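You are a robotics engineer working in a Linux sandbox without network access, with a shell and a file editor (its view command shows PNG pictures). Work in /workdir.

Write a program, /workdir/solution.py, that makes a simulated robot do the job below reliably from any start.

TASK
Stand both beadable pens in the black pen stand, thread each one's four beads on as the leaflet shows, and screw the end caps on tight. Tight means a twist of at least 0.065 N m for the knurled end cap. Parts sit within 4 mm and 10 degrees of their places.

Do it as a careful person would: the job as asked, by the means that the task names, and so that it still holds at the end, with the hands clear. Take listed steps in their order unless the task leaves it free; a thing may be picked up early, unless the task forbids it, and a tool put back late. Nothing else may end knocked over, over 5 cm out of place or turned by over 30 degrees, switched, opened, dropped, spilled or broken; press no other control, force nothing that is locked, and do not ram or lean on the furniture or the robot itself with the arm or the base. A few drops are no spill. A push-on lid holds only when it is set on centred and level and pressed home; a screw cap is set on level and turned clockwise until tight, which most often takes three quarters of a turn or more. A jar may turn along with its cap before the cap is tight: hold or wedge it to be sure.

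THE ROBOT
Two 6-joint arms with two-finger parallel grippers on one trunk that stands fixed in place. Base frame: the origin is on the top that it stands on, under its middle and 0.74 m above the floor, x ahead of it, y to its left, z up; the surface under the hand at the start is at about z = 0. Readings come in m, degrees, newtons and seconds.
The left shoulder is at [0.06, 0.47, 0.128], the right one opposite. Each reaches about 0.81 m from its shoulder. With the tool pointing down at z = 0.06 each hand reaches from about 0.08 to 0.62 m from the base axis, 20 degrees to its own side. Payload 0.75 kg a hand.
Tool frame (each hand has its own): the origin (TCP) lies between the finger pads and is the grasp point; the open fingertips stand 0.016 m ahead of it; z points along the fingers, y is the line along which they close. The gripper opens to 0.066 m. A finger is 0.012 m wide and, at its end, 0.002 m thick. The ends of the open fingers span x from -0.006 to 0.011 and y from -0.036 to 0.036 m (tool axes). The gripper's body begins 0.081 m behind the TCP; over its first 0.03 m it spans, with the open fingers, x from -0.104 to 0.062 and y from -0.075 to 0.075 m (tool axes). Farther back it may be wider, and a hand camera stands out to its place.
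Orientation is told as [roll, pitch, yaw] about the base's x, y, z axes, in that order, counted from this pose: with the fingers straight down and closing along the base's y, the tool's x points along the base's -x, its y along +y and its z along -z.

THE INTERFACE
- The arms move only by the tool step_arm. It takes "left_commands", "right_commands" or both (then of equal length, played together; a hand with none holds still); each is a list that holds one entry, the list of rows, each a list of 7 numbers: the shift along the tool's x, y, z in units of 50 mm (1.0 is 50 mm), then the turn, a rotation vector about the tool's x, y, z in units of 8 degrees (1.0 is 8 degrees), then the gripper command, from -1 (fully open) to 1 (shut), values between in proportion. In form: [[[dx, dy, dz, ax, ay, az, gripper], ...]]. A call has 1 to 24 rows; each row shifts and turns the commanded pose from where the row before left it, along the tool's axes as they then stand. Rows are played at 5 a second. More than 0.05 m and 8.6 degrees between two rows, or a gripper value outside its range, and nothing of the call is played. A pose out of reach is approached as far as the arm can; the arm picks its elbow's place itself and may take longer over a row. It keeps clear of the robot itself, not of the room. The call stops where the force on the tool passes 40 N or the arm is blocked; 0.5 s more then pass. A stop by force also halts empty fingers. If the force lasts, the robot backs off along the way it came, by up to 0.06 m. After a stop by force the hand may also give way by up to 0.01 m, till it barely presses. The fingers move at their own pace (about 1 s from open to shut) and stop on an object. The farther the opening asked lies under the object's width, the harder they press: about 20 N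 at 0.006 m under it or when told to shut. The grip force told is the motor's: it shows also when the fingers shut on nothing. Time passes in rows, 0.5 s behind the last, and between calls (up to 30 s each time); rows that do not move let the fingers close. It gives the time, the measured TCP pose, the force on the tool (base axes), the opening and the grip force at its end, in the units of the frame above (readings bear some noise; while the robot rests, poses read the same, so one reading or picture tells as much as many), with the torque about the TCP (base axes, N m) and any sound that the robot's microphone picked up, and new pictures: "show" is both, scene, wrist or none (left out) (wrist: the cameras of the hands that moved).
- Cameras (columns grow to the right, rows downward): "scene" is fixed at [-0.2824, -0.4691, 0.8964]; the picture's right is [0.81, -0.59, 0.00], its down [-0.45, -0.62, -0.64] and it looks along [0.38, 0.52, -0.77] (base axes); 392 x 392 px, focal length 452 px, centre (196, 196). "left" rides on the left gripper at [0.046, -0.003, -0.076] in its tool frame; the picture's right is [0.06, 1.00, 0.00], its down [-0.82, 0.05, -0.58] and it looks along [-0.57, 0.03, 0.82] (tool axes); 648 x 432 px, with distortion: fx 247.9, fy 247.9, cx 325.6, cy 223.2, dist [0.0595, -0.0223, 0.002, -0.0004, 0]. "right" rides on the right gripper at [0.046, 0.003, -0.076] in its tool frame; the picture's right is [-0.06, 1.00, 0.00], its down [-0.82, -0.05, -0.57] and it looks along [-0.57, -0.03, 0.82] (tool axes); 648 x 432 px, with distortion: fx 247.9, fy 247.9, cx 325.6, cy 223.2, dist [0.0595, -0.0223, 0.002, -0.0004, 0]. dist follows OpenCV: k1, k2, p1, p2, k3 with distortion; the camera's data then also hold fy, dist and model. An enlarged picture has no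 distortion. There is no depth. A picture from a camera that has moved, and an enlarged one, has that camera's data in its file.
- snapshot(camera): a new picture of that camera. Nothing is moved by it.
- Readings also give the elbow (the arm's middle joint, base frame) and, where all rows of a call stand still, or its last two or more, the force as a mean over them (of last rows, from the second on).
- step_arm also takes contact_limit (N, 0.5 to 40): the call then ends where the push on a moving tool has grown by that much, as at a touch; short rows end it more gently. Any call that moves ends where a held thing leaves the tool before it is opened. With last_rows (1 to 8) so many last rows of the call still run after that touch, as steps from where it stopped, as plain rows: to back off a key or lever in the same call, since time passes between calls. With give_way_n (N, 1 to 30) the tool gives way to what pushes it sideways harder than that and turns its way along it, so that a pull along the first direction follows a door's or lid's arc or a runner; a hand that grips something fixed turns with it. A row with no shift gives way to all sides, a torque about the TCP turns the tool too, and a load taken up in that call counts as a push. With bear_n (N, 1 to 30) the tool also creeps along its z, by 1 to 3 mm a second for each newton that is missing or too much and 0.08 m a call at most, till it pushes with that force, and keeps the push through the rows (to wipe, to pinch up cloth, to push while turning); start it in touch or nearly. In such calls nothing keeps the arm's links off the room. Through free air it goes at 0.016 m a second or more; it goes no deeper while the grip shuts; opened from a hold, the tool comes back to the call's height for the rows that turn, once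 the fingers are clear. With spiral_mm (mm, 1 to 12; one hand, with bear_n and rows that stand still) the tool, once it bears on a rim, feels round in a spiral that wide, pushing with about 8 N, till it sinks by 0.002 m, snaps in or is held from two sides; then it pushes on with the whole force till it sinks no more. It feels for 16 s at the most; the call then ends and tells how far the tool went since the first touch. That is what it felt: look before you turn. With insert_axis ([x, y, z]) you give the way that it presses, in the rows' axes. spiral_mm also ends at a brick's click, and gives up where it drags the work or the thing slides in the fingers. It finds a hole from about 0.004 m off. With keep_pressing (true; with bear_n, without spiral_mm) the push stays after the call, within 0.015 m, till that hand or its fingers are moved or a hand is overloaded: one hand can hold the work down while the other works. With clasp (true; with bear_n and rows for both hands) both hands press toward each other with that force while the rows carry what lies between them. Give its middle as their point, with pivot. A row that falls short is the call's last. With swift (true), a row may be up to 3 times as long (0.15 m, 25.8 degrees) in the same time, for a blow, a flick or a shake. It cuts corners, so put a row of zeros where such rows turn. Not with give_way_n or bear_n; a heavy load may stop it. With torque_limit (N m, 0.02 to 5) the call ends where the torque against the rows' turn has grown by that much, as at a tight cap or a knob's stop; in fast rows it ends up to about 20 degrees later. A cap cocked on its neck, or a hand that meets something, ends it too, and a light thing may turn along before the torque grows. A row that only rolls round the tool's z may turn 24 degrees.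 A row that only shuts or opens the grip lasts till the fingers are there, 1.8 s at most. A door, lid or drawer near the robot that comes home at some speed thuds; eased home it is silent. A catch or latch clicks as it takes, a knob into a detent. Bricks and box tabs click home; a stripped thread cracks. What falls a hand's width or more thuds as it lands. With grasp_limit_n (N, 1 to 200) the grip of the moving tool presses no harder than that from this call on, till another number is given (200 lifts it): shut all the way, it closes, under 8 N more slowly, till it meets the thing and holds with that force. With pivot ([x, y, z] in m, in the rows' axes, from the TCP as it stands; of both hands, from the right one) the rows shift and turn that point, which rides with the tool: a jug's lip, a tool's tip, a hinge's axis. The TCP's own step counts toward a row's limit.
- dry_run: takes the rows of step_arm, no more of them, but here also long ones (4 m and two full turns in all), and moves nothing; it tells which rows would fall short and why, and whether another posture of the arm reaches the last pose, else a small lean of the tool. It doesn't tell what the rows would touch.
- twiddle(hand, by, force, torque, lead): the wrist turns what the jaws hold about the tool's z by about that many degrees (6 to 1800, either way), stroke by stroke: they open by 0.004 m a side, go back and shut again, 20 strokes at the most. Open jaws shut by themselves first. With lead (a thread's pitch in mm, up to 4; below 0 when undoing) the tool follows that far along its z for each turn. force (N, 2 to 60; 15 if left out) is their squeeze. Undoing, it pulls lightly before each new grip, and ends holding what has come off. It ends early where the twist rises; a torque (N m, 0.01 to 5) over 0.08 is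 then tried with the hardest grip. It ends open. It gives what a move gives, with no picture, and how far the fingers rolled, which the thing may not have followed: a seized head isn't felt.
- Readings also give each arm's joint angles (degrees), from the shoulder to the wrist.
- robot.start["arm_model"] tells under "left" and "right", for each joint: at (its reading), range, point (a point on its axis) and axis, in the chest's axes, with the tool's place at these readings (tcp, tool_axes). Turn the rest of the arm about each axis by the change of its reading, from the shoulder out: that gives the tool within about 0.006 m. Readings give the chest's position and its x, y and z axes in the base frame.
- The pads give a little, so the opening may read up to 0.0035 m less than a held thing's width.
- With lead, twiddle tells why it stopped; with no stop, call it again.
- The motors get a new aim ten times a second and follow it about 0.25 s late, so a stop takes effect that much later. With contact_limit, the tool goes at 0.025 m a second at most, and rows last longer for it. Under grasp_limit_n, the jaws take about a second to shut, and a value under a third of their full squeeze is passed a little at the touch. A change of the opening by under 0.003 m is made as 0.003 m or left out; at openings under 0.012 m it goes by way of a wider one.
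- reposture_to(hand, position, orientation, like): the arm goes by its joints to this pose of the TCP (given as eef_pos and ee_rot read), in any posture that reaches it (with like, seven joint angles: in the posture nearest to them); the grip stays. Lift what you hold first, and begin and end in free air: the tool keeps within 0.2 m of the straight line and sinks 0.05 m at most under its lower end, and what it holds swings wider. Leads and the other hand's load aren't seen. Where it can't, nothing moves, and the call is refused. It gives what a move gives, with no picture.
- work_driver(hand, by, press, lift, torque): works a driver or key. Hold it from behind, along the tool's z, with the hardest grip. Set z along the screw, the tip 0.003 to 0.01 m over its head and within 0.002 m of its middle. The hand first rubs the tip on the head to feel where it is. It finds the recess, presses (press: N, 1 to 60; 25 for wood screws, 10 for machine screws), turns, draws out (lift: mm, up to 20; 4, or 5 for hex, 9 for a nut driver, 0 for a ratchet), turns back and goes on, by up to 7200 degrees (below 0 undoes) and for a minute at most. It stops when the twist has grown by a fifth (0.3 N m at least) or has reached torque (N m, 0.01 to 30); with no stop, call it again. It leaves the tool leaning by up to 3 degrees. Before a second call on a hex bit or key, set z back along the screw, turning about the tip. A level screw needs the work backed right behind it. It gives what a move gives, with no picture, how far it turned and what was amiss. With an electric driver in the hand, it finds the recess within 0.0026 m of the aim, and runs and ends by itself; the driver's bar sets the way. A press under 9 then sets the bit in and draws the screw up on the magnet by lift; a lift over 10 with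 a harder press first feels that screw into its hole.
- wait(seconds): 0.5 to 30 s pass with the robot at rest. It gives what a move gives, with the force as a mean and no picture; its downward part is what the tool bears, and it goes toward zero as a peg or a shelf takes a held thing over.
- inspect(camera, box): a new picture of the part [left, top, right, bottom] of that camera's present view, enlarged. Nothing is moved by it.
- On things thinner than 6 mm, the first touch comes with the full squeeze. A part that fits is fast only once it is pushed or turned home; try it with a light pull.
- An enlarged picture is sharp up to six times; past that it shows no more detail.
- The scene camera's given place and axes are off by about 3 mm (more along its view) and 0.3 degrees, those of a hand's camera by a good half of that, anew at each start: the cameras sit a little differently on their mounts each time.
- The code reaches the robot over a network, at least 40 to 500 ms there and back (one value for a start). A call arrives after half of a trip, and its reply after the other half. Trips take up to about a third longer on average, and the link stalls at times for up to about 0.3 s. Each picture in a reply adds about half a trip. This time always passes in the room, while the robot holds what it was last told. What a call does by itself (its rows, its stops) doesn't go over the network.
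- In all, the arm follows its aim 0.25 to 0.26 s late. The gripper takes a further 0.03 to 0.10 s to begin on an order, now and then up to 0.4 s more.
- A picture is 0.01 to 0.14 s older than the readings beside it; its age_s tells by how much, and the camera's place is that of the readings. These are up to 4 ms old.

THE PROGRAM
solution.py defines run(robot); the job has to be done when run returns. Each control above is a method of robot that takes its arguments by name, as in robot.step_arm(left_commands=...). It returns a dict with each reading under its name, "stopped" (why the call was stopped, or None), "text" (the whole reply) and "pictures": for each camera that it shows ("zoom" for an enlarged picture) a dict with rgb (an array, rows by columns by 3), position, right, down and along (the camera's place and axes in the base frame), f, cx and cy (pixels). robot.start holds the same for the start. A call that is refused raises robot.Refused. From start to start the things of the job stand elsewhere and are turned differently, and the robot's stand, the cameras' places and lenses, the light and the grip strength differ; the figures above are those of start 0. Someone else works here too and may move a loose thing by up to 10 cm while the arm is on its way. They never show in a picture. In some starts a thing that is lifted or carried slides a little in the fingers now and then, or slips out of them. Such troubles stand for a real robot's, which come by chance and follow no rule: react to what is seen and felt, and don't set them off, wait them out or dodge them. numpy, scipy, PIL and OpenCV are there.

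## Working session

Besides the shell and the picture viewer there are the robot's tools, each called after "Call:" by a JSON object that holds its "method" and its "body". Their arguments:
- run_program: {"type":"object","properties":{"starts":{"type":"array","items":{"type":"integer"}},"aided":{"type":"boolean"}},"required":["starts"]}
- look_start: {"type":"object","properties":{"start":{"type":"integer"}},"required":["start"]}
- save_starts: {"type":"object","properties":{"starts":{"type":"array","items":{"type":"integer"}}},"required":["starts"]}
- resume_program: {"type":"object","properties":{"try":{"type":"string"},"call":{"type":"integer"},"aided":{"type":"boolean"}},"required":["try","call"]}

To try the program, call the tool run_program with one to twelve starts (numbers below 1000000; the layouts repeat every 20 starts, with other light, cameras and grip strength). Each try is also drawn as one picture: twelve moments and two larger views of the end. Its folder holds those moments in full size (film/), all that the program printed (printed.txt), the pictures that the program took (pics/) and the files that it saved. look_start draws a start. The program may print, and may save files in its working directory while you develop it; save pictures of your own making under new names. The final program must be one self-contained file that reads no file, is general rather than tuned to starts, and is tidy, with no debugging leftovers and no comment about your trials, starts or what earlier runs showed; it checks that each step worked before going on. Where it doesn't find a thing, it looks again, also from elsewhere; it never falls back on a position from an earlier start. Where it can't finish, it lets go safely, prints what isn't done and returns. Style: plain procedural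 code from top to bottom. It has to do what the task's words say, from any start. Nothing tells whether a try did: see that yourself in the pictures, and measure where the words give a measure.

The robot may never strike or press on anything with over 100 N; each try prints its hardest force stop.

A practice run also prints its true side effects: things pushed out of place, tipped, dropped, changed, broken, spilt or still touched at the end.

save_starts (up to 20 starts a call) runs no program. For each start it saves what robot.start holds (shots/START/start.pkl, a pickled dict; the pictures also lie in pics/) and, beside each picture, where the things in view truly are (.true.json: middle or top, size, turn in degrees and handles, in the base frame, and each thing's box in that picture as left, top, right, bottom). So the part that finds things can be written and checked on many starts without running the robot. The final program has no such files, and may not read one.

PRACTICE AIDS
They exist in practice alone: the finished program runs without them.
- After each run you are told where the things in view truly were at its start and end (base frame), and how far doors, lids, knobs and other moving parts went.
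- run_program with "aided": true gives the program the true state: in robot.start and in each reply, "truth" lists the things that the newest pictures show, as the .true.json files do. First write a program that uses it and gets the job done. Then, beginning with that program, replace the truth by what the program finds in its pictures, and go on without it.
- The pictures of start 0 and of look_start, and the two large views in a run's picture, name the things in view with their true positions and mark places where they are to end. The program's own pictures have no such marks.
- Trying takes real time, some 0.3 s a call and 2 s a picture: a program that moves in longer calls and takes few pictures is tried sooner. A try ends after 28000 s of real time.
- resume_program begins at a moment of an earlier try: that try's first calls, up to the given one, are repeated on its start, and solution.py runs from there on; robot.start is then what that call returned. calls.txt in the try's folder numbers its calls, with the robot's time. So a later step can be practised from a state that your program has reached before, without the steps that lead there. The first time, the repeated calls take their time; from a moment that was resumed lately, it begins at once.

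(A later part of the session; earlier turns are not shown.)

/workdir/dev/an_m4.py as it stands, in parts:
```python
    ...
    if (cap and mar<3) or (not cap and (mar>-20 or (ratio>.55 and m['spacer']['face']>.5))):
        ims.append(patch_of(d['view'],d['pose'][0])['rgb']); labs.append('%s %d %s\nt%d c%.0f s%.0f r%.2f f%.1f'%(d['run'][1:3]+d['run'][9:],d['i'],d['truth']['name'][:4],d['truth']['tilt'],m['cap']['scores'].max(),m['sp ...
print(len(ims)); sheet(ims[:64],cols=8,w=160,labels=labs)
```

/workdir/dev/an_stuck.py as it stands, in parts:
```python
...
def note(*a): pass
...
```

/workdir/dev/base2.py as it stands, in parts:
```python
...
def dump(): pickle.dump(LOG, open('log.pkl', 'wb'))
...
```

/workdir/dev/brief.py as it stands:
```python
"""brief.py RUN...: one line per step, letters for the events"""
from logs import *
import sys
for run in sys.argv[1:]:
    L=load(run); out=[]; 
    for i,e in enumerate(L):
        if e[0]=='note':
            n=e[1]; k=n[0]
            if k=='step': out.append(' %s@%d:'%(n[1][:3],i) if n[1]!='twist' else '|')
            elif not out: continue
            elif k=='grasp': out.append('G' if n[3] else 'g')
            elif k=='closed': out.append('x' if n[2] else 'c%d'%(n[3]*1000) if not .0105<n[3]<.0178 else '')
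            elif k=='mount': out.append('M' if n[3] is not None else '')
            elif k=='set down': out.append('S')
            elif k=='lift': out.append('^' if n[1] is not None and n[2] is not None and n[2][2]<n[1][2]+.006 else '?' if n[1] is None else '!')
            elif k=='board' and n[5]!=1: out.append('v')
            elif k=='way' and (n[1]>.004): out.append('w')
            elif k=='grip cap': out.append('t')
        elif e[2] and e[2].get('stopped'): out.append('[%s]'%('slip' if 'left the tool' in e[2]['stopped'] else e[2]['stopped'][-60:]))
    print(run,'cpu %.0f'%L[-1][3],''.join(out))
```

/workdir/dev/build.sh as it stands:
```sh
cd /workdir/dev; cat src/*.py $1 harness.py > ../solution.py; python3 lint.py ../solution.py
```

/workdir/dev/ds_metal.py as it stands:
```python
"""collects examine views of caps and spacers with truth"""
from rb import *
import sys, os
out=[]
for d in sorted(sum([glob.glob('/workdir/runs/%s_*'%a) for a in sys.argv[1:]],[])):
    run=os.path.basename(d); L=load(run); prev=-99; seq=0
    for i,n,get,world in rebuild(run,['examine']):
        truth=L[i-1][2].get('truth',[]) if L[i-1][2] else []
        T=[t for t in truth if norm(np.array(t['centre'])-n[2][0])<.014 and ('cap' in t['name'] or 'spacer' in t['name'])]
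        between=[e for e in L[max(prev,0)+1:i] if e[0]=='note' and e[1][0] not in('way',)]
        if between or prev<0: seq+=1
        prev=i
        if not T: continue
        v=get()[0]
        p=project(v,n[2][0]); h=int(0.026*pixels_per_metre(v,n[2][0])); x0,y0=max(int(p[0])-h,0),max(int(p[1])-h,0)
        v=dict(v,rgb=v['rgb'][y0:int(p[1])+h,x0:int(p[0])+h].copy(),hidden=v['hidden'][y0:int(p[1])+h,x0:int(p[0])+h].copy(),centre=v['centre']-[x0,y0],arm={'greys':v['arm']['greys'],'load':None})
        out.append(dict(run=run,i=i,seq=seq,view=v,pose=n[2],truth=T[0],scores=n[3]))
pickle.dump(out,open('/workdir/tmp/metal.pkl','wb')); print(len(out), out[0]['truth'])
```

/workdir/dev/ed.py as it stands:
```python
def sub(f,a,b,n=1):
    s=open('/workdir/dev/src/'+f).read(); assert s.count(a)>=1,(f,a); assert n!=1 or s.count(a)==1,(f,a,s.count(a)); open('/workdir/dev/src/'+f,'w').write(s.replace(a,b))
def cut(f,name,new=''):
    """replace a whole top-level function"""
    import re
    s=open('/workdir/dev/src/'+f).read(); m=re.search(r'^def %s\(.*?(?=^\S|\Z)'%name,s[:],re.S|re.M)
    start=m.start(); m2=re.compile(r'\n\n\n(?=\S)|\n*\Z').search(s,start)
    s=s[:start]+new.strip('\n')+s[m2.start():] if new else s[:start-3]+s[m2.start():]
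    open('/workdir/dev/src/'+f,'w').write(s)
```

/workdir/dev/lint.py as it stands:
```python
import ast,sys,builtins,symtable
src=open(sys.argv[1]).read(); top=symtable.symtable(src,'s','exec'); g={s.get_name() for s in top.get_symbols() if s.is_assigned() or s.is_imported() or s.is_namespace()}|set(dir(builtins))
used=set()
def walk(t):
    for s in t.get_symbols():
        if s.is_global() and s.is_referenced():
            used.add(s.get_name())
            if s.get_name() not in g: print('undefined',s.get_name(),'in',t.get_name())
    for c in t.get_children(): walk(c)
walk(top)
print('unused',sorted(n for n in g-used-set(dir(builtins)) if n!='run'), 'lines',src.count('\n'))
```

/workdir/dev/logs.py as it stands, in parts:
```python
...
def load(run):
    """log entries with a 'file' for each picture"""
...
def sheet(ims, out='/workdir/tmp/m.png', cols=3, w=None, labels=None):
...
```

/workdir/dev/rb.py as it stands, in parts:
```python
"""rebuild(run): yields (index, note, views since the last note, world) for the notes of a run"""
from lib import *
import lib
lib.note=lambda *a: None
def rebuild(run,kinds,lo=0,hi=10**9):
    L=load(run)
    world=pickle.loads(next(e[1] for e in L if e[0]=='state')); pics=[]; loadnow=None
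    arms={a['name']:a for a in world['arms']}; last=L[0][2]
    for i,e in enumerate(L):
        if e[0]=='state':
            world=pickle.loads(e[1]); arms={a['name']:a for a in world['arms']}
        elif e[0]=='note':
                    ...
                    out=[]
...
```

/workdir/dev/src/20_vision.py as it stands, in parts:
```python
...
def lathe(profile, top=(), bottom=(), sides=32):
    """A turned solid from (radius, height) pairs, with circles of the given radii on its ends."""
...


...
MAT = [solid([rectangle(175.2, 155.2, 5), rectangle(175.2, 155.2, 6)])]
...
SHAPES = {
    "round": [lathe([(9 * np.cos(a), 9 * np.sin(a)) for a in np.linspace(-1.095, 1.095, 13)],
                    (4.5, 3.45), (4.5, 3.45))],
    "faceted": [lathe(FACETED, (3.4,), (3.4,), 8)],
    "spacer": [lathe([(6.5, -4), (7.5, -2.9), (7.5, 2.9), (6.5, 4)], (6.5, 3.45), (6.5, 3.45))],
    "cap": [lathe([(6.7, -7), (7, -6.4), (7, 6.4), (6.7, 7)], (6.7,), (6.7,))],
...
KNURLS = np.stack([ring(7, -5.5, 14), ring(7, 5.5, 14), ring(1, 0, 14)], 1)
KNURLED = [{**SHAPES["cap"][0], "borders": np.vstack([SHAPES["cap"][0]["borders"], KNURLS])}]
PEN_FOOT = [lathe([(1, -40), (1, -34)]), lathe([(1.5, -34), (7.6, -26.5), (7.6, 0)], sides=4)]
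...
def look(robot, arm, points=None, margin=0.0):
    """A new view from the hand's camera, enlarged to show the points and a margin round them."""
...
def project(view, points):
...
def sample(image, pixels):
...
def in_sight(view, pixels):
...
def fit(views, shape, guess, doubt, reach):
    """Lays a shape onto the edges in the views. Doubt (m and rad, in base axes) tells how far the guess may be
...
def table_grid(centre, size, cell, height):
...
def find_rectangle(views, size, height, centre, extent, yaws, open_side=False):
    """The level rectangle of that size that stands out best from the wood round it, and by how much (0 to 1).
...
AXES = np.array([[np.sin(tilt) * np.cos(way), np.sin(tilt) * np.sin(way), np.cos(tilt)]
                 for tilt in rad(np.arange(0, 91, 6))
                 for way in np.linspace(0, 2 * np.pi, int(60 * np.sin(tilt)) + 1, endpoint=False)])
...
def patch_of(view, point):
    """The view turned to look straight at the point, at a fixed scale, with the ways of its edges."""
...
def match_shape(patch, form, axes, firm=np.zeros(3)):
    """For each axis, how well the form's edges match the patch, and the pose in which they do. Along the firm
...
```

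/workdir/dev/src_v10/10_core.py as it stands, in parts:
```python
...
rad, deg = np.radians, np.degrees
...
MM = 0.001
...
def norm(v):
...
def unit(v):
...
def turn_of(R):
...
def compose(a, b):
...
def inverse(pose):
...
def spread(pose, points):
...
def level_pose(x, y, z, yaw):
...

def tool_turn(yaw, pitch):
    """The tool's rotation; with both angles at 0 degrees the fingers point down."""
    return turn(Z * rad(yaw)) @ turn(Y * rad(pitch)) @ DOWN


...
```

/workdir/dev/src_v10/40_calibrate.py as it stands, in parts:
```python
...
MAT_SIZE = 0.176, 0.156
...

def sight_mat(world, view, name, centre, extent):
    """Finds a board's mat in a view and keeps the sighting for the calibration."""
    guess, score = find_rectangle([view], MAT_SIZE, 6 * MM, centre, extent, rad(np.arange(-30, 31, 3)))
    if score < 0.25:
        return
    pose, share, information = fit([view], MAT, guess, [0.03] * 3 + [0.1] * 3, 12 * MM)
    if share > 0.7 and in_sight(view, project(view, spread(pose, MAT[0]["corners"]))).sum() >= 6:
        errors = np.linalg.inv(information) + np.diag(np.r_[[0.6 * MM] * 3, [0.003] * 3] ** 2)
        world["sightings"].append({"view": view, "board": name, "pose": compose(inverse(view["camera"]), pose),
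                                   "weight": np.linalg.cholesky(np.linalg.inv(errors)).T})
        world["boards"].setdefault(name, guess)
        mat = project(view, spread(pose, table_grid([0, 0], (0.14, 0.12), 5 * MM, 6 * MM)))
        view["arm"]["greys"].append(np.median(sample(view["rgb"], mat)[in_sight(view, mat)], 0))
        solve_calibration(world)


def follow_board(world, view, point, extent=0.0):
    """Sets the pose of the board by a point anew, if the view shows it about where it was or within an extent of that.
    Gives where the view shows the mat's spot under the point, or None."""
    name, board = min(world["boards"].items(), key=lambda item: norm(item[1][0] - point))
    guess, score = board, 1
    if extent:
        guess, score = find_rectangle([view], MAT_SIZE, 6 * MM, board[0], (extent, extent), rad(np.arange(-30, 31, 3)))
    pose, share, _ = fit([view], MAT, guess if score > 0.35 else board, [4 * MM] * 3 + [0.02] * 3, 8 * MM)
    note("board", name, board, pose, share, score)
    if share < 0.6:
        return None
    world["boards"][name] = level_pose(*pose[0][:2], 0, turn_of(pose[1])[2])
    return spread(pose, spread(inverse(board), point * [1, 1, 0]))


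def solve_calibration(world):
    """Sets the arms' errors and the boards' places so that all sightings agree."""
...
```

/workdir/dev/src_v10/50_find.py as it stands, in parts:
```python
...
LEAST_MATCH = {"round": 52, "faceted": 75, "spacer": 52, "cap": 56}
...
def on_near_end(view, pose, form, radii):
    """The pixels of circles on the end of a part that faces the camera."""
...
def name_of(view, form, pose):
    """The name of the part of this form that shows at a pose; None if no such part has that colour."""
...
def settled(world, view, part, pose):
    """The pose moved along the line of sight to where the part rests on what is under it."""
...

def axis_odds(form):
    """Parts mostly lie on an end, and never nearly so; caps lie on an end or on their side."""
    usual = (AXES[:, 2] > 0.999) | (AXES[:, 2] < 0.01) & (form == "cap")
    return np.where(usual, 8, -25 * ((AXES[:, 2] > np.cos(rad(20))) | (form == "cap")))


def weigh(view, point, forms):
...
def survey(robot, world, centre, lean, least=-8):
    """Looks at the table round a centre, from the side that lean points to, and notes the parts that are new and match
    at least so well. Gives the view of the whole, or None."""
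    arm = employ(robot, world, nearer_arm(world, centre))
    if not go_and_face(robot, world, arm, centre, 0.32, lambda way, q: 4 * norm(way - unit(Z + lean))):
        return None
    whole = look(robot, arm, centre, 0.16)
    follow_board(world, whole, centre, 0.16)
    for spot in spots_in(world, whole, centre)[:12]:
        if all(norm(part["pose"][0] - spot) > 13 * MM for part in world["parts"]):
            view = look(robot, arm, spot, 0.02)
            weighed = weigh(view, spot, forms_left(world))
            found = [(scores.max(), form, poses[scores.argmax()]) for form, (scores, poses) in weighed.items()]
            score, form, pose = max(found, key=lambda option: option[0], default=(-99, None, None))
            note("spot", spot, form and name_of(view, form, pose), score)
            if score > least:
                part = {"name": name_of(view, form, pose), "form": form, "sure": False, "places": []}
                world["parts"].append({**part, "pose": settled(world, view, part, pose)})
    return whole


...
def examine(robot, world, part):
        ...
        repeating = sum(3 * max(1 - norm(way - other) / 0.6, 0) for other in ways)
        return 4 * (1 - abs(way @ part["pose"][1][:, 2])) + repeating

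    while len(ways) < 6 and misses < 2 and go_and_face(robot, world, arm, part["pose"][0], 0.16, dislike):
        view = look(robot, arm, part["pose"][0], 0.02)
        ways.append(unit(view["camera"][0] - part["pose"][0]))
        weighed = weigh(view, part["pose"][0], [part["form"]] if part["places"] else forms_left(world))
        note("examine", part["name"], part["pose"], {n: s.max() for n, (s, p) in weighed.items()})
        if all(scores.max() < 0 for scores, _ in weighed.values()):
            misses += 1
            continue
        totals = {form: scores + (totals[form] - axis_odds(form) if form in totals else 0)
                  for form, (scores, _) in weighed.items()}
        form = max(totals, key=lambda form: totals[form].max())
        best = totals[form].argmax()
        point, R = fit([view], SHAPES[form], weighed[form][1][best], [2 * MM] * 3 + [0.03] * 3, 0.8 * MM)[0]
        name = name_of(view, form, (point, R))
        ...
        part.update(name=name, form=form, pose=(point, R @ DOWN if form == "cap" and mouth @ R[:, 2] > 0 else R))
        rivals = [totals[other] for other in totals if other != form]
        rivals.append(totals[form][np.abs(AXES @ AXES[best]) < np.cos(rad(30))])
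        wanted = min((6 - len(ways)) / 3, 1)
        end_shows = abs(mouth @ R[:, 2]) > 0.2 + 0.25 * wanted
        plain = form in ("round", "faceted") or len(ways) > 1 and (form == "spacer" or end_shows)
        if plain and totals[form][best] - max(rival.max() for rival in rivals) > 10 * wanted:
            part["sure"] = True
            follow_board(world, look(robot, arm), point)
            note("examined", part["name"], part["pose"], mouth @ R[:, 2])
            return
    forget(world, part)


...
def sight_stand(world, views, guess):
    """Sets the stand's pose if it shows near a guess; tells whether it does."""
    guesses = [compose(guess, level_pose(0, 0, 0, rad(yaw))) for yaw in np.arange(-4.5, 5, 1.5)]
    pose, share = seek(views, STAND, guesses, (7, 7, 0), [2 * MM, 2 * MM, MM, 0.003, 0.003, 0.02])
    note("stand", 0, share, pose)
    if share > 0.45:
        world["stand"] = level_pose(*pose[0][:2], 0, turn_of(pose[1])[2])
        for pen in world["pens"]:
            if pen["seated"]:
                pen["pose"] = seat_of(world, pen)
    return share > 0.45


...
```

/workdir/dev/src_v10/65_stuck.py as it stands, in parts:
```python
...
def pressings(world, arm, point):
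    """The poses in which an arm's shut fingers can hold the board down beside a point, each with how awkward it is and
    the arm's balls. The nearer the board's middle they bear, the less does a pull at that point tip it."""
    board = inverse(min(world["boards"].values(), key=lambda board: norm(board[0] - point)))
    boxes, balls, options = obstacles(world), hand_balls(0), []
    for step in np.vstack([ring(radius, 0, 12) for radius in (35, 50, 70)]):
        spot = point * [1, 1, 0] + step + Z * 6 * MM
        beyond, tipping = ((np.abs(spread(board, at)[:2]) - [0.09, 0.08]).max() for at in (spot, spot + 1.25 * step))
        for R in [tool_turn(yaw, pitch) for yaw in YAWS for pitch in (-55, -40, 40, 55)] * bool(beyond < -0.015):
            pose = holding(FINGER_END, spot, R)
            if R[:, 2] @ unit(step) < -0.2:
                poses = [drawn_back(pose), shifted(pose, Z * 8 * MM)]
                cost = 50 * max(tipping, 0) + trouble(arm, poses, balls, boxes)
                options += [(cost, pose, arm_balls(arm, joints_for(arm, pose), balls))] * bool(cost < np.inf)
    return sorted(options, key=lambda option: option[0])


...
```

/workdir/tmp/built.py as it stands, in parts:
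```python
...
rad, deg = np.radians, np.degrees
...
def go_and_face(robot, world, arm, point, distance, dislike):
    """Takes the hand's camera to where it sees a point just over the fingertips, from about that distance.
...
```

View /workdir/tmp/m.png

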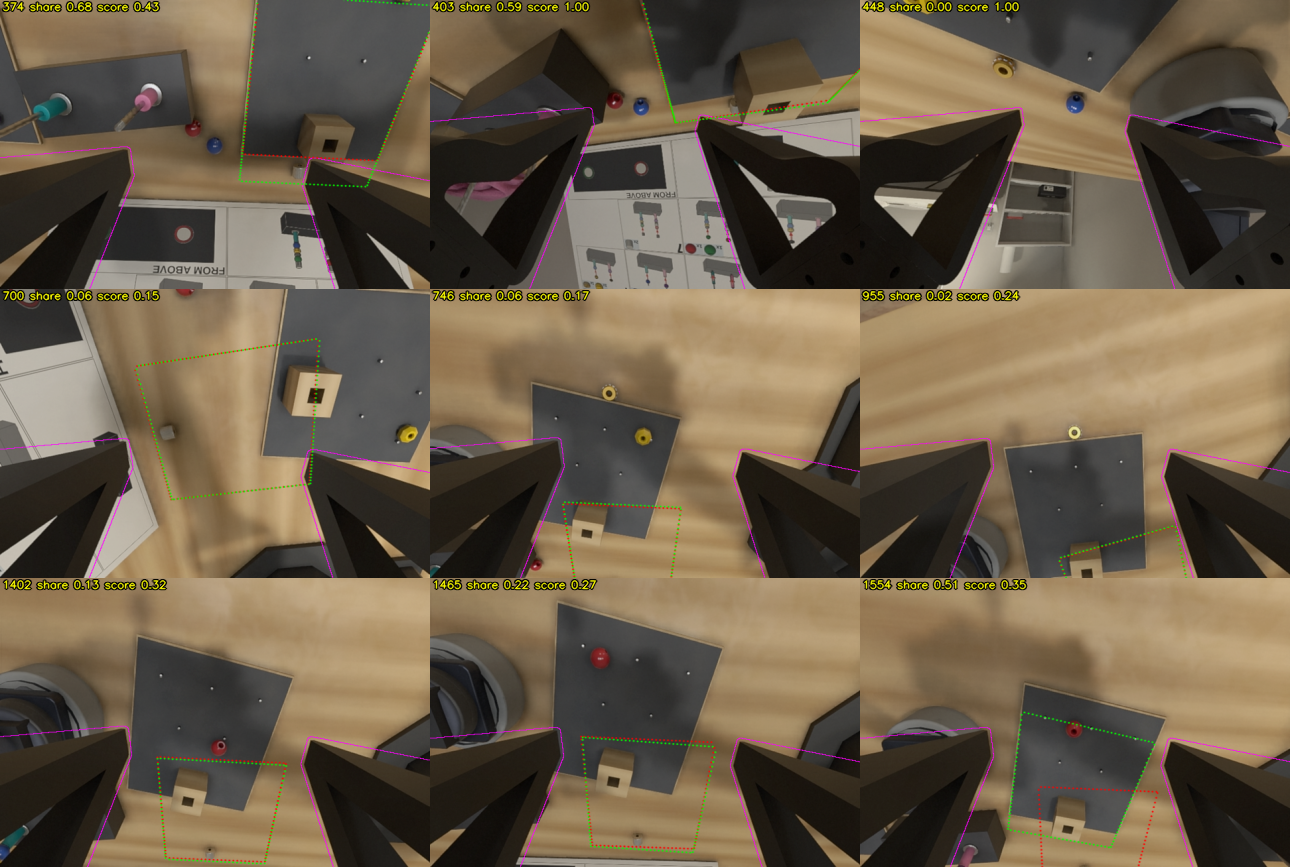

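```bash
cd /workdir/dev; cat > an_b3.py <<'E'
from logs import *
import os,sys
rows=[]
for d in sorted(sum([glob.glob('/workdir/runs/%s_*'%a) for a in sys.argv[1:]],[])):
    run=os.path.basename(d); L=load(run); B={}
    for i,e in enumerate(L):
        if e[2]:
            for t in e[2].get('truth') or []:
                if 'board' in t['name']: B['left' if t['centre'][1]>L[0][2]['left_eef_pos'][1]*0-0.0+(-0.05) else 'right']=np.array(t['centre'])
        if e[0]=='note' and e[1][0]=='board':
            _,name,old,new,share,score=e[1]
            nxt=next((x[1] for x in L[i+1:i+3] if x[0]=='note'),('',))
            kind='survey' if score!=1 else 'exam' if nxt[0]=='examined' else 'lift'
            pt=nxt[2][0] if kind=='exam' else None
            err=np.hypot(*(old[0]-B[name])[:2]) if name in B else np.nan
            err2=np.hypot(*(new[0]-B[name])[:2]) if name in B else np.nan
            rows.append((run,i,kind,share,score,err,err2,None if pt is None else np.hypot(*(pt-old[0])[:2])))
for kind in ('survey','exam'):
    for lab,sel in (('in place',lambda e:e<.012),('off',lambda e:e>=.012)):
        R=[r for r in rows if r[2]==kind and sel(r[5]) and r[0]!='051_start1058']
        if R: print(kind,lab,len(R),np.percentile([r[3] for r in R],[0,2,5,10,25,50,90]))
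R=[r for r in rows if r[2]=='exam' and r[5]<.012]
for lo,hi in ((0,.08),(.08,.11),(.11,.13),(.13,.16),(.16,1)):
    S=[r[3] for r in R if lo<=r[7]<hi]; print(lo,hi,len(S),np.percentile(S,[0,2,5,10,25,50]))
print([ (r[0],r[1],r[2],round(r[3],2),round(r[5]*1000),round(r[6]*1000)) for r in rows if (r[5]>.012 or r[6]>.012 and r[3]>.6) and r[0]!='051_start1058'][:60])
E
python3 an_b3.py 041 042 043 050 051; python3 an_mover.py 2>&1 | tail -20; head -30 an_mover.py
```

```text
survey in place 420 [0.   0.   0.   0.9  0.93 0.95 1.  ]
exam in place 700 [0.   0.72 0.8  0.85 0.89 0.95 1.  ]
exam off 1 [0.97 0.97 0.97 0.97 0.97 0.97 0.97]
0 0.08 312 [0.74 0.82 0.85 0.87 0.9  0.93]
0.08 0.11 202 [0.67 0.71 0.81 0.85 0.9  0.96]
0.11 0.13 103 [0.7  0.75 0.79 0.82 0.88 0.95]
0.13 0.16 59 [0.32 0.37 0.71 0.8  0.91 1.  ]
0.16 1 31 [0.   0.   0.   0.   0.77 1.  ]
[('042_start1032', 356, 'exam', np.float64(0.97), 13, 12)]
037_start3 ['gold space t195-200 step pink by 66 near 159', 'red round  t195-200 step pink by 83 near 139', 'blue round t195-200 step pink by 69 near 165']
037_start5 ['gold space t198-202 step pink by 44 near 155', 'red round  t198-202 step pink by 50 near 136', 'blue round t198-202 step pink by 47 near 131']
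038_start13 ['black pen  t391-397 step blue by 39 near 84', 'black pen  t441-445 step blue by 22 near 85', 'black pen  t637-643 step blue by 37 near 110']
038_start19 ['purple rou t372-374 step purple by 790 near 425']
039_start1001 ['white face t526-526 step white by 40 near 51', 'white face t526-528 step white by 41 near 68']
039_start1008 ['blue round t231-232 step blue by 22 near 275']
041_start1015 ['yellow fac t566-566 step yellow by 32 near 55', 'yellow fac t566-567 step yellow by 22 near 66']
041_start1017 ['green roun t530-530 step green by 69 near 47']
041_start1020 ['green roun t582-582 step green by 79 near 72']
042_start1025 ['blue round t284-284 step blue by 64 near 71']
042_start1027 ['blue round t323-323 step blue by 54 near 48', 'blue round t323-324 step blue by 24 near 72']
042_start1031 ['green roun t593-594 step green by 33 near 47', 'green roun t594-594 step green by 31 near 51']
043_start1044 ['blue round t261-262 step blue by 66 near 48']
047_start1010 ['red round  t391-393 step resumed by 24 near 43']
050_start1046 ['red round  t404-406 step gold by 67 near 61']
050_start1047 ['blue round t228-228 step blue by 99 near 71']
050_start1049 ['blue round t227-230 step blue by 59 near 44']
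051_start1054 ['silver spa t419-423 step silver by 30 near 75']
051_start1058 ['gold space t387-390 step blue by 34 near 104', 'yellow fac t387-390 step blue by 45 near 156', 'gold space t547-550 step yellow by 65 near 80']
051_start1061 ['blue round t250-252 step blue by 53 near 48']
from lib import *
import glob, os, sys
for d in sorted(glob.glob('../runs/0*')):
    run=os.path.basename(d)
    if not os.path.exists(d+'/log.pkl') or int(run[:3]) in (24,25,28,29,30,31,32,33,34,36): continue
    try: L=pickle.load(open(d+'/log.pkl','rb'))
    except Exception as ex: continue
    last={}; clock=0; touched=[]; step=None; out=[]
    for i,e in enumerate(L):
        if e[0]=='note' and e[1][0]=='step': step=e[1][1]
        if e[0] in('note','state') or len(e)<3 or not isinstance(e[2],dict): continue
        clock=e[2].get('clock',clock)
        for a in('left','right'):
            if a+'_eef_pos' in e[2]: touched.append((clock,np.array(e[2][a+'_eef_pos'])))
        for t in e[2].get('truth') or []:
            n=t['name']
            if 'cap' in n or 'board' in n or 'centre' not in t: continue
            c=np.array(t['centre'])
            if n in last and norm(c-last[n][1])>0.02:
                near=min(norm(p-last[n][1]) for k,p in touched if k>=last[n][0]-1)
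                if near>0.035 and last[n][1][2]<0.03: out.append('%s t%.0f-%.0f step %s by %.0f near %.0f'%(n[:10],last[n][0],clock,step,1000*norm(c-last[n][1]),near*1000))
            last[n]=clock,c
    if out: print(run,out[:3])
```

```bash
cd /workdir/dev; PYTHONPATH=. python3 - <<'E'
from ed import *
sub('20_vision.py','''KNURLED = [{**SHAPES["cap"][0], "borders": np.vstack([SHAPES["cap"][0]["borders"], KNURLS])}]''',
'''ROUNDED_CAP = lathe([(6.5, -7), (7, -6.4), (7, 6.4), (6.5, 7)], (6.5,), (6.5,))
KNURLED = [{**ROUNDED_CAP, "borders": np.vstack([ROUNDED_CAP["borders"], KNURLS])}]''')
cut('40_calibrate.py','sight_mat','''
def find_mat(view, centre, extent):
    """The pose of a board whose mat the view shows nearly whole, and the information matrix; or None."""
    guess, score = find_rectangle([view], MAT_SIZE, 6 * MM, centre, extent, rad(np.arange(-30, 31, 3)))
    if score < 0.25:
        return None
    pose, share, information = fit([view], MAT, guess, [0.03] * 3 + [0.1] * 3, 12 * MM)
    whole = in_sight(view, project(view, spread(pose, MAT[0]["corners"]))).sum() >= 6
    return (pose, information) if whole and share > 0.7 else None


def levelled(pose):
    return level_pose(*pose[0][:2], 0, turn_of(pose[1])[2])


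def sight_mat(world, view, name, centre, extent):
    """Finds a board's mat in a view and keeps the sighting for the calibration."""
    found = find_mat(view, centre, extent)
    if not found:
        return
    pose, information = found
    errors = np.linalg.inv(information) + np.diag(np.r_[[0.6 * MM] * 3, [0.003] * 3] ** 2)
    world["sightings"].append({"view": view, "board": name, "pose": compose(inverse(view["camera"]), pose),
                               "weight": np.linalg.cholesky(np.linalg.inv(errors)).T})
    world["boards"].setdefault(name, levelled(pose))
    mat = project(view, spread(pose, table_grid([0, 0], (0.14, 0.12), 5 * MM, 6 * MM)))
    view["arm"]["greys"].append(np.median(sample(view["rgb"], mat)[in_sight(view, mat)], 0))
    solve_calibration(world)
''')
cut('40_calibrate.py','follow_board','''
def nearest_board(world, point):
    return min(world["boards"].items(), key=lambda item: norm(item[1][0] - point))


def follow_board(world, view, point):
    """Sets the pose of the board by a point anew, if the view shows it about where it was. Gives where the view shows
    the mat's spot under the point, or None."""
    name, board = nearest_board(world, point)
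    pose, share, _ = fit([view], MAT, board, [4 * MM] * 3 + [0.02] * 3, 8 * MM)
    note("board", name, board, pose, share, 1)
    if share < 0.6:
        return None
    world["boards"][name] = levelled(pose)
    return spread(pose, spread(inverse(board), point * [1, 1, 0]))


def check_board(robot, world, view, point):
    """Follows the board in a view of a point. One that ought to show there and doesn't is looked for from above."""
    arm, (name, board) = view["arm"], nearest_board(world, point)
    missing = follow_board(world, view, point) is None and norm((point - board[0])[:2]) < 0.13
    if missing and go_and_face(robot, world, arm, board[0], 0.44, lambda way, q: -4 * way[2]):
        found = find_mat(look(robot, arm), board[0], (0.3, 0.3))
        note("refind board", name, found and found[0][0])
        world["boards"][name] = levelled(found[0]) if found else board
''')
sub('50_find.py','''    follow_board(world, whole, centre, 0.16)
''','')
sub('50_find.py','''settled(world, view, part, pose)})
    return whole''','''settled(world, view, part, pose)})
    check_board(robot, world, whole, centre)
    return whole''')
sub('50_find.py','follow_board(world, look(robot, arm), point)','check_board(robot, world, look(robot, arm), point)')
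sub('50_find.py','world["stand"] = level_pose(*pose[0][:2], 0, turn_of(pose[1])[2])','world["stand"] = levelled(pose)')
sub('65_stuck.py','''inverse(min(world["boards"].values(), key=lambda board: norm(board[0] - point)))''','inverse(nearest_board(world, point)[1])')
cut('50_find.py','weigh','''
def lacks_bore(view, pose):
    """Whether the end of what looks like a spacer faces the camera and is plain where its bore should show."""
    inside, outside = np.log(sample(view["rgb"], on_near_end(view, pose, "spacer", (2.4, 4.4))) + 10.0)
    return abs(unit(view["camera"][0] - pose[0]) @ pose[1][:, 2]) > 0.5 and norm(inside - outside).mean() < 0.3


def weigh(view, point, forms):
    """For each form that has its colour at a point: how well it matches with each axis, and the poses of those."""
    patch, weighed = patch_of(view, point), {}
    for form in forms if patch["seen"].mean() > 0.6 else []:
        scores, poses = match_shape(patch, form, AXES)
        scores += axis_odds(form) - LEAST_MATCH[form]
        best = poses[scores.argmax()]
        if name_of(view, form, best):
            weighed[form] = scores - 25 * (form == "spacer" and lacks_bore(view, best)), poses
    return weighed
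''')
s=open('src/40_calibrate.py').read()
s=s.replace('''def levelled(pose):
    return level_pose(*pose[0][:2], 0, turn_of(pose[1])[2])


''','')
open('src/40_calibrate.py','w').write(s)
sub('10_core.py','''def tool_turn(''','''def levelled(pose):
    return level_pose(*pose[0][:2], 0, turn_of(pose[1])[2])


def tool_turn(''')
E
sh build.sh; cat > an_m6.py <<'E'
from lib import *
import itertools
D=pickle.load(open('/workdir/tmp/metal.pkl','rb')); M=pickle.load(open('/workdir/tmp/metal2.pkl','rb'))
for d,m in zip(D,M): m['plain']=lacks_bore(d['view'],m['spacer']['pose'])
print([(d['run'],d['i'],d['truth']['name'][:4],m['spacer']['scores'].max()) for d,m in zip(D,M) if m['plain'] and 'spacer' in d['truth']['name']])
res={'cap':[],'sp':[]}
for k,g in itertools.groupby(zip(D,M),key=lambda x:(x[0]['run'],x[0]['seq'])):
    g=[x for x in g if max(x[1]['spacer']['scores'].max(),x[1]['cap']['scores'].max())>0][:2]
    if len(g)<2: continue
    c=sum(m['cap']['scores'] for d,m in g)-axis_odds('cap'); s=sum(m['spacer']['scores']-25*m['plain'] for d,m in g)-axis_odds('spacer')
    res['cap' if g[0][0]['truth']['name'][:4]=='knur' else 'sp'].append(c.max()-s.max())
print(len(res['cap']),np.sort(res['cap'])[:6].round(),len(res['sp']),np.sort(res['sp'])[-6:].round())
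c=[m['cap']['scores'].max() for d,m in zip(D,M) if d['truth']['name'][:4]=='knur']; print(np.percentile(c,[0,1,2,5,10,25,50]), np.mean(np.array(c)<0))
print([(d['run'],d['i'],round(m['cap']['scores'].max()),round(m['spacer']['scores'].max())) for d,m in zip(D,M) if d['truth']['name'][:4]=='knur' and m['cap']['scores'].max()<3])
E
python3 an_m6.py
```

```text
unused [] lines 2158
[]
211 [25. 28. 29. 32. 33. 36.] 177 [-66. -63. -60. -56. -50. -19.]
[-47.34 -33.66 -19.34  -4.8    6.69  16.26  26.18] 0.07051282051282051
[('038_start3', 1511, 2, -12), ('039_start1005', 1229, 0, 12), ('041_start1021', 940, -35, -39), ('041_start1021', 944, -33, -25), ('041_start1022', 1235, -41, -28), ('041_start1022', 1239, -36, -33), ('042_start1020', 907, 1, -6), ('042_start1026', 1269, 1, 7), ('043_start1034', 584, -26, -17), ('043_start1034', 588, -20, -16), ('050_start1030', 1111, -33, -14), ('050_start1030', 1117, -14, -28), ('050_start1030', 1475, -8, 0), ('050_start1030', 1479, -7, 7), ('050_start1050', 1826, -9, -18), ('051_start1053', 577, -2, -20), ('051_start1054', 611, -26, -16), ('051_start1054', 615, -18, -14), ('051_start1055', 1257, -47, -39), ('051_start1055', 1261, -35, -22), ('051_start1055', 1748, -16, -17), ('051_start1055', 1755, -18, -14), ('051_start1055', 1802, -7, 0), ('051_start1055', 1849, -2, -12), ('051_start1055', 1855, -3, 3), ('051_start1055', 1861, -7, 5), ('051_start1055', 1905, -3, 4), ('051_start1055', 1911, -2, -1), ('051_start1055', 1955, -6, 1), ('051_start1055', 2002, -2, -11), ('051_start1055', 2008, -5, 5), ('051_start1055', 2014, -7, 0), ('051_start1055', 2056, -2, 3), ('051_start1055', 2066, -5, -15), ('051_start1055', 2115, -10, -19), ('051_start1130', 1056, -1, 1), ('051_start1130', 1060, -13, 8)]
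```

```bash
cd /workdir/dev; cat > an_m7.py <<'E'
from lib import *
D=pickle.load(open('/workdir/tmp/metal.pkl','rb')); M=pickle.load(open('/workdir/tmp/metal2.pkl','rb'))
ims=[];labs=[]
for d,m in zip(D,M):
    if d['truth']['name'][:4]=='knur' and m['cap']['scores'].max()<3:
        ims.append(patch_of(d['view'],d['pose'][0])['rgb']); labs.append('%s %d\nt%d c%.0f s%.0f'%(d['run'][1:3]+d['run'][9:],d['i'],d['truth']['tilt'],m['cap']['scores'].max(),m['spacer']['scores'].max()))
sheet(ims[:48],cols=8,w=160,labels=labs)
E
python3 an_m7.py; python3 brief.py 051_start105{2,3,4,5,6,9} 051_start106{0,1} 051_start1130
```

```text
051_start1052 cpu 117  pin@128:GM tea@199:GM blu@270:GM pur@344:GM yel@421:GM gol@497:GM sil@585:GM whi@673:GM[slip]vvvvvvGSGM gre@1008:GM red@1079:GM cap@1149:GM|tttt cap@1398:GM|tttt
051_start1053 cpu 69  pin@130:GM tea@205:GM blu@274:GM pur@342:GM yel@410:GM gol@479:GM sil@558:vGM whi@700:GM gre@776:GM red@852:GM cap@927:G^M|tttt cap@1161:G^M|tttt
051_start1054 cpu 72  pin@131:GM tea@217:GM blu@296:GM pur@377:GM yel@450:GM gol@525:GM sil@606:vGM whi@756:GM gre@822:GM red@901:GM cap@979:G^MMM|tttt cap@1234:vGM|tttt
051_start1055 cpu 154  pin@128:GM tea@196:GM blu@269:GM pur@353:GM[slip]vGM yel@495:GM gol@584:vGM sil@728:GM whi@790:GM[slip]vGM gre@932:GM red@1015:GM[slip]vG^SGM cap@1217:GvGM[slip]vGSGM|tttt cap@1611:vGM[slip]vvGvvvGvvGSvGM|tttt
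051_start1056 cpu 68  pin@130:GM tea@202:GM blu@271:GM pur@348:GM yel@415:GM gol@517:GM sil@605:GM whi@683:GM gre@765:GM red@835:GM cap@922:G^M|tttt cap@1173:GM|tttt
051_start1059 cpu 75  pin@128:GM tea@196:GM blu@271:GM pur@359:GM yel@433:GM gol@506:GM sil@582:GM whi@659:GM gre@730:G^M red@806:G^M cap@889:GMSGM|tttt cap@1225:GM|tttt
051_start1060 cpu 64  pin@130:GM tea@197:GM blu@270:GM pur@350:GM yel@432:GM gol@506:GM sil@585:GM whi@675:GM gre@769:GM red@840:GM cap@915:GM|tttt cap@1153:GM|tttt
051_start1061 cpu 95  pin@128:GM tea@211:GM blu@285:GvGM pur@396:GM yel@469:GM gol@560:GM sil@631:GM whi@711:GSGSGM gre@877:GM red@946:GM cap@1023:GMM|tttt cap@1275:GM|tttt
051_start1130 cpu 80  pin@131:GMM tea@235:GM blu@306:GM pur@380:GM yel@454:GM gol@560:GM sil@655:GM whi@729:GM gre@799:GM red@874:vGM cap@1001:GSGSGM|tttt cap@1340:vGM|tttt
```

View /workdir/tmp/m.png

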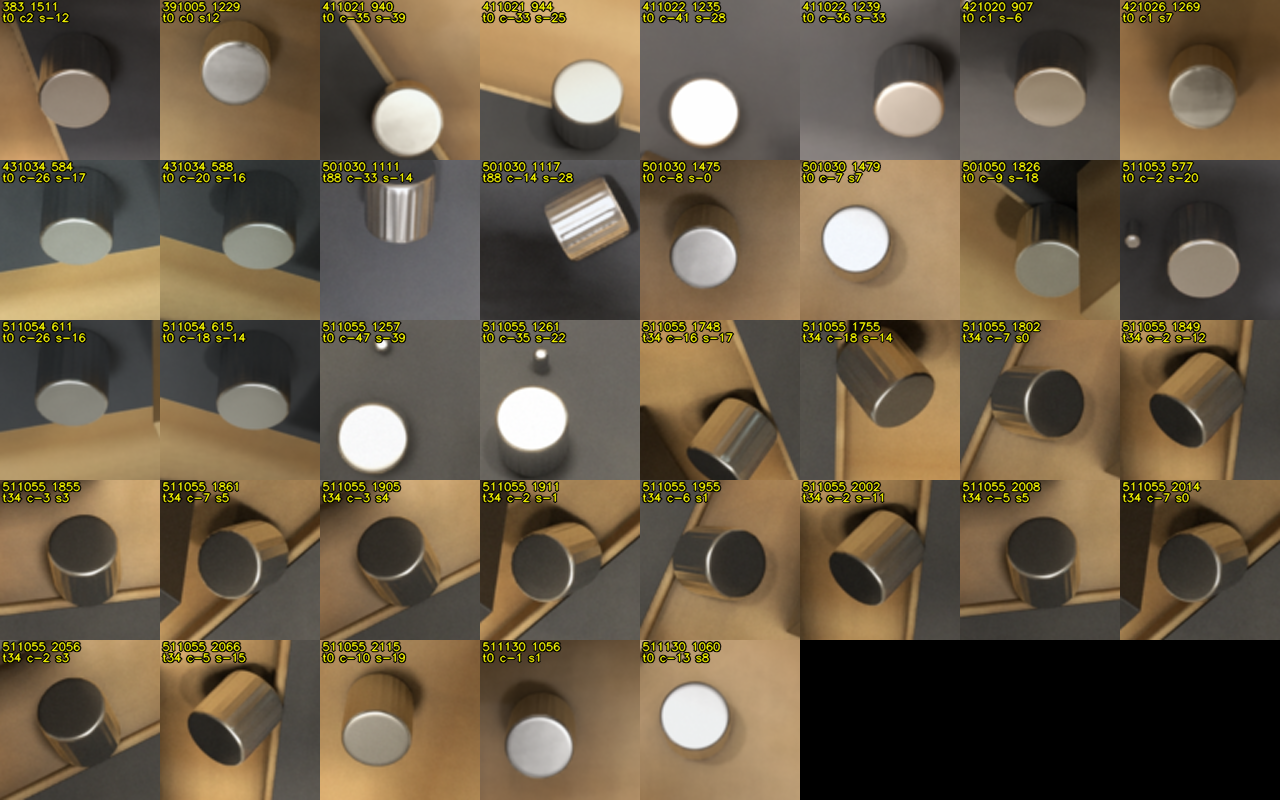

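```bash
cd /workdir/dev; sed -e "s/T=\[t for t in truth if norm(np.array(t\['centre'\])-n\[2\]\[0\])<.014 and .*/T=[] if [t for t in truth if norm((np.array(t['centre'])-n[2][0])[:2])<.022 and ('cap' in t['name'] or ' bead' in t['name'] and 'board' not in t['name'])] or not truth else [None]/; s/metal.pkl/false.pkl/" ds_metal.py > ds_false.py; python3 ds_false.py 039 041 042 043 050 051; cat > an_m8.py <<'E'
from lib import *
D=pickle.load(open('/workdir/tmp/false.pkl','rb'))
out=[]
for d in D:
    v=d['view']; patch=patch_of(v,d['pose'][0]); r={}
    if patch['seen'].mean()<=.6: out.append(None); continue
    for form in ('cap','spacer','faceted'):
        s,p=match_shape(patch,form,AXES); s+=axis_odds(form)-LEAST_MATCH[form]; k=s.argmax()
        r[form]=dict(scores=s.astype(np.float32),pose=p[k],name=name_of(v,form,p[k]))
    out.append(r)
pickle.dump(out,open('/workdir/tmp/false2.pkl','wb'))
for form in ('cap','spacer','faceted'):
    print(form,np.sort([r[form]['scores'].max() for r in out if r and r[form]['name']])[-14:].round())
print('cap raw',np.sort([(r['cap']['scores']-axis_odds('cap')).max() for r in out if r and r['cap']['name']])[-14:].round())
E
python3 an_m8.py
```

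```text
319 None
cap [-16. -15. -15. -14. -13. -13. -13. -12. -11.  -7.  -7.  -6.  -6.  -6.]
spacer [-14. -14. -14. -14. -13. -13. -13. -13. -13. -13. -12. -12. -12. -11.]
faceted [-40. -40. -39. -39. -39. -38. -37. -37. -34. -33. -33. -31. -28. -28.]
cap raw [-14. -13. -12. -12. -11. -11. -10. -10. -10. -10. -10.  -7.  -7.  -6.]
```

```bash
cd /workdir/dev; cat > an_m9.py <<'E'
from lib import *
import itertools
D=pickle.load(open('/workdir/tmp/metal.pkl','rb')); M=pickle.load(open('/workdir/tmp/metal2.pkl','rb'))
base=axis_odds('cap')
for pen in (25,15,10):
    odds=np.where((base<0)&(AXES[:,2]<=np.cos(rad(20))),-pen,base); bad=[]; n=0; unsure=0
    for k,g in itertools.groupby(zip(D,M),key=lambda x:(x[0]['run'],x[0]['seq'])):
        g=[x for x in g if x[0]['truth']['name'][:4]=='knur']
        raws=[m['cap']['scores']-base for d,m in g]; raws=[r for r in raws if (r+odds).max()>-5]
        if len(raws)<2: continue
        n+=1; tt=g[0][0]['truth']['tilt']; tt=min(tt,180-tt)
        for used in range(2,len(raws)+1):
            tot=sum(raws[:used])+odds; b=tot.argmax(); rival=tot[np.abs(AXES@AXES[b])<np.cos(rad(30))].max()
            if tot[b]-rival>10: break
        else: unsure+=1; continue
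        t=deg(np.arccos(AXES[b][2]))
        if abs(t-tt)>9: bad.append((k,tt,round(t),round(tot[b]-rival)))
    print(pen,n,'unsure',unsure,bad)
E
python3 an_m9.py
```

```text
25 211 unsure 0 [(('051_start1130', 11), 0, 90, 88)]
15 213 unsure 0 [(('051_start1130', 11), 0, 90, 88)]
10 213 unsure 0 [(('051_start1130', 11), 0, 90, 88)]
```

```bash
cd /workdir/dev; PYTHONPATH=. python3 - <<'E'
from ed import *
cut('50_find.py','axis_odds','''
def axis_odds(form):
    """Parts mostly lie on an end, and never nearly so; caps lie on an end or on their side, and seldom lean."""
    usual = (AXES[:, 2] > 0.999) | (AXES[:, 2] < 0.01) & (form == "cap")
    return np.where(usual, 8, np.where(AXES[:, 2] > np.cos(rad(20)), -25, -13 * (form == "cap")))
''')
sub('50_find.py','if all(scores.max() < 0 for','if all(scores.max() < -5 for')
E
python3 show.py 051_start1130 1001 1240 step,examine,examined,grasp,closed,load,mount,set\ down,lost | cut -c1-150 | head -40; python3 show.py 051_start1059 889 1100 step,examined,grasp,closed,load,mount,sight,lower,set\ down,lost | cut -c1-150 | head -40;  python3 show.py 051_start1054 979 1130 step,examined,grasp,closed,load,mount,sight,lower,set\ down,lost | cut -c1-150 | head -40
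```

```text
1001 c504 t660 step cap teal
1007 c507 t669 examine cap (299.6 113.7 7.1) {'cap': 33}
1013 c511 t677 examine cap (301.1 113.7 9.3) {'cap': 22}
1016 c512 t677 examined cap (299.4 113.4 7.4) t91/az-1 hole 1.31
1017 c512 t677 grasp cap cost 0.00 left (300.3 113.3 18.7) yaw179 p-20 open 32
1033 c522 t694 closed cap False w13.0 (3.8 0.4 11.1) lean71 skew3
1037 c524 t696 load cap (3.6 0.0 11.1) lean70 skew-0 w13.0
1039 c524 t696 mount cap left None holds True
1040 c524 t696 set down cap cost 5.36 (149.9 28.0 16.3) yaw135 p40
1056 c535 t719 examine cap (156.7 21.8 10.2) {'cap': -10}
1060 c537 t722 examine cap (156.7 21.8 10.2) {'cap': -24}
1068 c542 t732 examine cap (122.2 -335.6 7.2) {'cap': 29}
1072 c544 t734 examine cap (121.2 -334.1 7.8) {'cap': 50}
1075 c545 t734 examined cap (122.2 -335.7 6.7) t91/az-90 hole 1.27
1076 c545 t734 grasp cap cost 0.00 right (122.2 -330.9 17.0) yaw90 p10 open 32
1091 c554 t750 closed cap False w13.3 (2.7 2.7 11.9) lean101 skew1
1095 c556 t751 load cap (2.0 -0.1 11.2) lean102 skew0 w13.1
1097 c556 t751 mount cap right None holds True
1098 c556 t751 set down cap cost 7.04 (219.9 -201.2 24.6) yaw-30 p10
1113 c566 t767 examine cap (216.2 -200.8 12.8) {'cap': 23}
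1117 c568 t769 examine cap (215.0 -200.5 13.0) {'cap': 36}
1120 c569 t769 examined cap (215.4 -200.6 13.1) t89/az152 hole 1.44
1121 c569 t769 grasp cap cost 0.00 right (211.2 -198.4 25.0) yaw-28 p-40 open 32
1134 c576 t779 closed cap False w13.3 (4.3 -0.1 11.1) lean48 skew4
1138 c578 t780 load cap (3.4 0.1 11.0) lean47 skew2 w13.3
1140 c578 t780 mount cap right yaw150 p47 holds True
1152 c586 t791 load cap (3.4 -0.1 11.2) lean47 skew1 w13.3
1168 c591 t795 load cap (3.3 -0.0 11.4) lean46 skew1 w13.3
1172 c593 t798 LOST cap (249.5 -99.1 181.0)
1178 c596 t800 step twist teal
cpu 80 pictures 199
889 c436 t529 step cap teal
903 c444 t539 examined cap (255.0 152.8 13.6) t0/az-174 hole -1.82
904 c444 t539 grasp cap cost 0.00 left (255.2 153.8 25.0) yaw81 p-10 open 32
913 c451 t553 sight cap moved (0.1 -1.5 3.2) t0/az-174->t1/az-112 score 57 share 0.76 cap
922 c455 t558 closed cap False w13.2 (3.4 -0.9 11.6) lean-10 skew1
925 c457 t559 sight cap moved (0.3 2.7 -2.4) t2/az-56->t1/az-16 score 35 share 0.86 cap
926 c457 t559 load cap (2.3 -0.1 13.2) lean-10 skew0 w13.2
928 c457 t559 mount cap left yaw-75 p-10 holds True
940 c466 t570 sight cap moved (0.4 -1.0 -1.5) t0/az-118->t2/az-62 score 30 share 0.93 cap
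941 c466 t570 load cap (1.8 -0.1 14.3) lean-11 skew0 w13.2
948 c469 t573 lower (0.3 -0.4 -0.3) None w13.2 F[-0.5, 0.0, -1.0]
952 c470 t574 lower (-0.1 0.6 -0.7) None w13.2 F[1.0, -2.4, 0.5]
956 c471 t575 lower (0.2 0.3 -1.3) None w13.1 F[-0.2, -2.0, 1.6]
958 c472 t575 sight cap moved (0.4 0.4 0.2) t1/az-45->t20/az-75 score 53 share 0.74 cap
959 c472 t575 load cap (2.2 -0.1 14.4) lean-30 skew-0 w13.1
962 c473 t576 mount cap left None holds True
963 c473 t576 set down cap cost 1.96 (281.5 3.3 21.4) yaw-120 p-30
991 c491 t619 examined cap (278.5 -0.2 7.1) t0/az61 hole -0.81
992 c491 t619 grasp cap cost 0.00 right (281.1 1.3 18.1) yaw31 p-0 open 32
1000 c497 t627 sight cap moved (0.3 0.8 -0.6) t0/az61->t1/az28 score 71 share 0.81 cap
1011 c502 t632 closed cap False w13.4 (2.7 -0.4 11.6) lean-0 skew-0
1014 c504 t633 sight cap moved (0.8 0.3 -0.9) t1/az49->t1/az35 score 39 share 0.90 cap
1015 c504 t633 load cap (1.7 -0.1 11.8) lean-0 skew-0 w13.4
1017 c504 t633 mount cap right yaw75 p-0 holds True
1028 c512 t639 sight cap moved (-0.1 -0.2 0.2) t0/az-65->t0/az-90 score 33 share 0.83 cap
1029 c512 t639 load cap (1.7 -0.1 11.7) lean-0 skew-0 w13.4
1034 c514 t642 lower (0.1 0.4 -0.3) None w13.4 F[-0.5, 2.1, 0.5]
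1038 c515 t642 lower (0.3 0.5 0.9) None w13.4 F[1.1, 2.2, 0.5]
1042 c516 t643 lower (-0.3 0.0 -0.1) None w13.4 F[0.4, -0.5, -0.2]
1044 c517 t643 sight cap moved (-0.2 -0.3 0.4) t0/az-117->t0/az-138 score 38 share 0.81 cap
1045 c517 t643 load cap (1.9 -0.0 11.3) lean-0 skew-0 w13.4
1049 c519 t645 LOST cap (199.2 -23.3 180.5)
1053 c522 t648 sight cap moved (0.6 1.2 0.0) t0/az126->t2/az63 score 66 share 0.81 cap
1055 c522 t648 step twist teal
1060 c525 t649 sight cap moved (0.3 0.4 0.9) t0/az126->t1/az-98 score 66 share 0.75 cap
cpu 75 pictures 172
979 c490 t621 step cap teal
980 c490 t621 grasp cap cost 0.00 right (134.1 -246.5 27.2) yaw163 p-0 open 32
989 c496 t635 sight cap moved (2.6 -1.6 1.3) t0/az163->t1/az108 score 54 share 0.59 cap
996 c499 t639 closed cap False w13.0 (2.3 0.3 11.7) lean-0 skew0
1005 c504 t641 sight cap moved (1.5 -1.1 0.0) t2/az93->t3/az135 score 28 share 0.48 cap
1006 c504 t641 load cap (3.5 0.3 12.0) lean-1 skew0 w13.0
1008 c504 t641 mount cap right yaw60 p-1 holds True
1019 c512 t650 sight cap moved (-0.2 0.3 -0.4) t0/az58->t2/az59 score 22 share 0.43 cap
1021 c512 t650 mount cap right yaw90 p-1 holds True
1033 c521 t657 sight cap moved (-0.3 0.8 -1.6) t0/az57->t3/az75 score 26 share 0.41 cap
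1035 c521 t657 mount cap right yaw30 p-1 holds True
1047 c530 t665 sight cap moved (1.7 0.5 -3.2) t0/az-11->t2/az23 score 30 share 0.63 cap
1048 c530 t665 load cap (2.3 0.4 13.5) lean-2 skew0 w13.0
1057 c534 t669 lower (0.1 -0.3 -1.5) None w13.0 F[-0.1, 0.6, -0.2]
1061 c535 t670 lower (-0.2 -0.9 0.4) None w13.0 F[1.0, 2.6, 5.0]
1065 c536 t671 lower (-0.4 -1.2 -2.0) None w13.0 F[0.4, 2.5, 6.1]
1067 c537 t671 sight cap moved (1.0 0.4 -3.2) t1/az22->t2/az34 score 34 share 0.99 cap
1068 c537 t671 load cap (1.8 -0.1 15.2) lean-2 skew0 w13.0
1072 c539 t674 LOST cap (247.5 -58.9 182.7)
1076 c542 t676 sight cap moved (0.1 0.8 1.0) t0/az42->t2/az48 score 79 share 0.73 cap
1078 c542 t676 step twist teal
1083 c545 t679 sight cap moved (-0.3 0.5 1.2) t0/az42->t2/az3 score 71 share 0.71 cap
cpu 72 pictures 197
```

```bash
cd /workdir/dev; sh build.sh; rm -rf src_v10; cp -r src src_v10; awk 'length>120' src/*.py
```

```text
unused [] lines 2158
```

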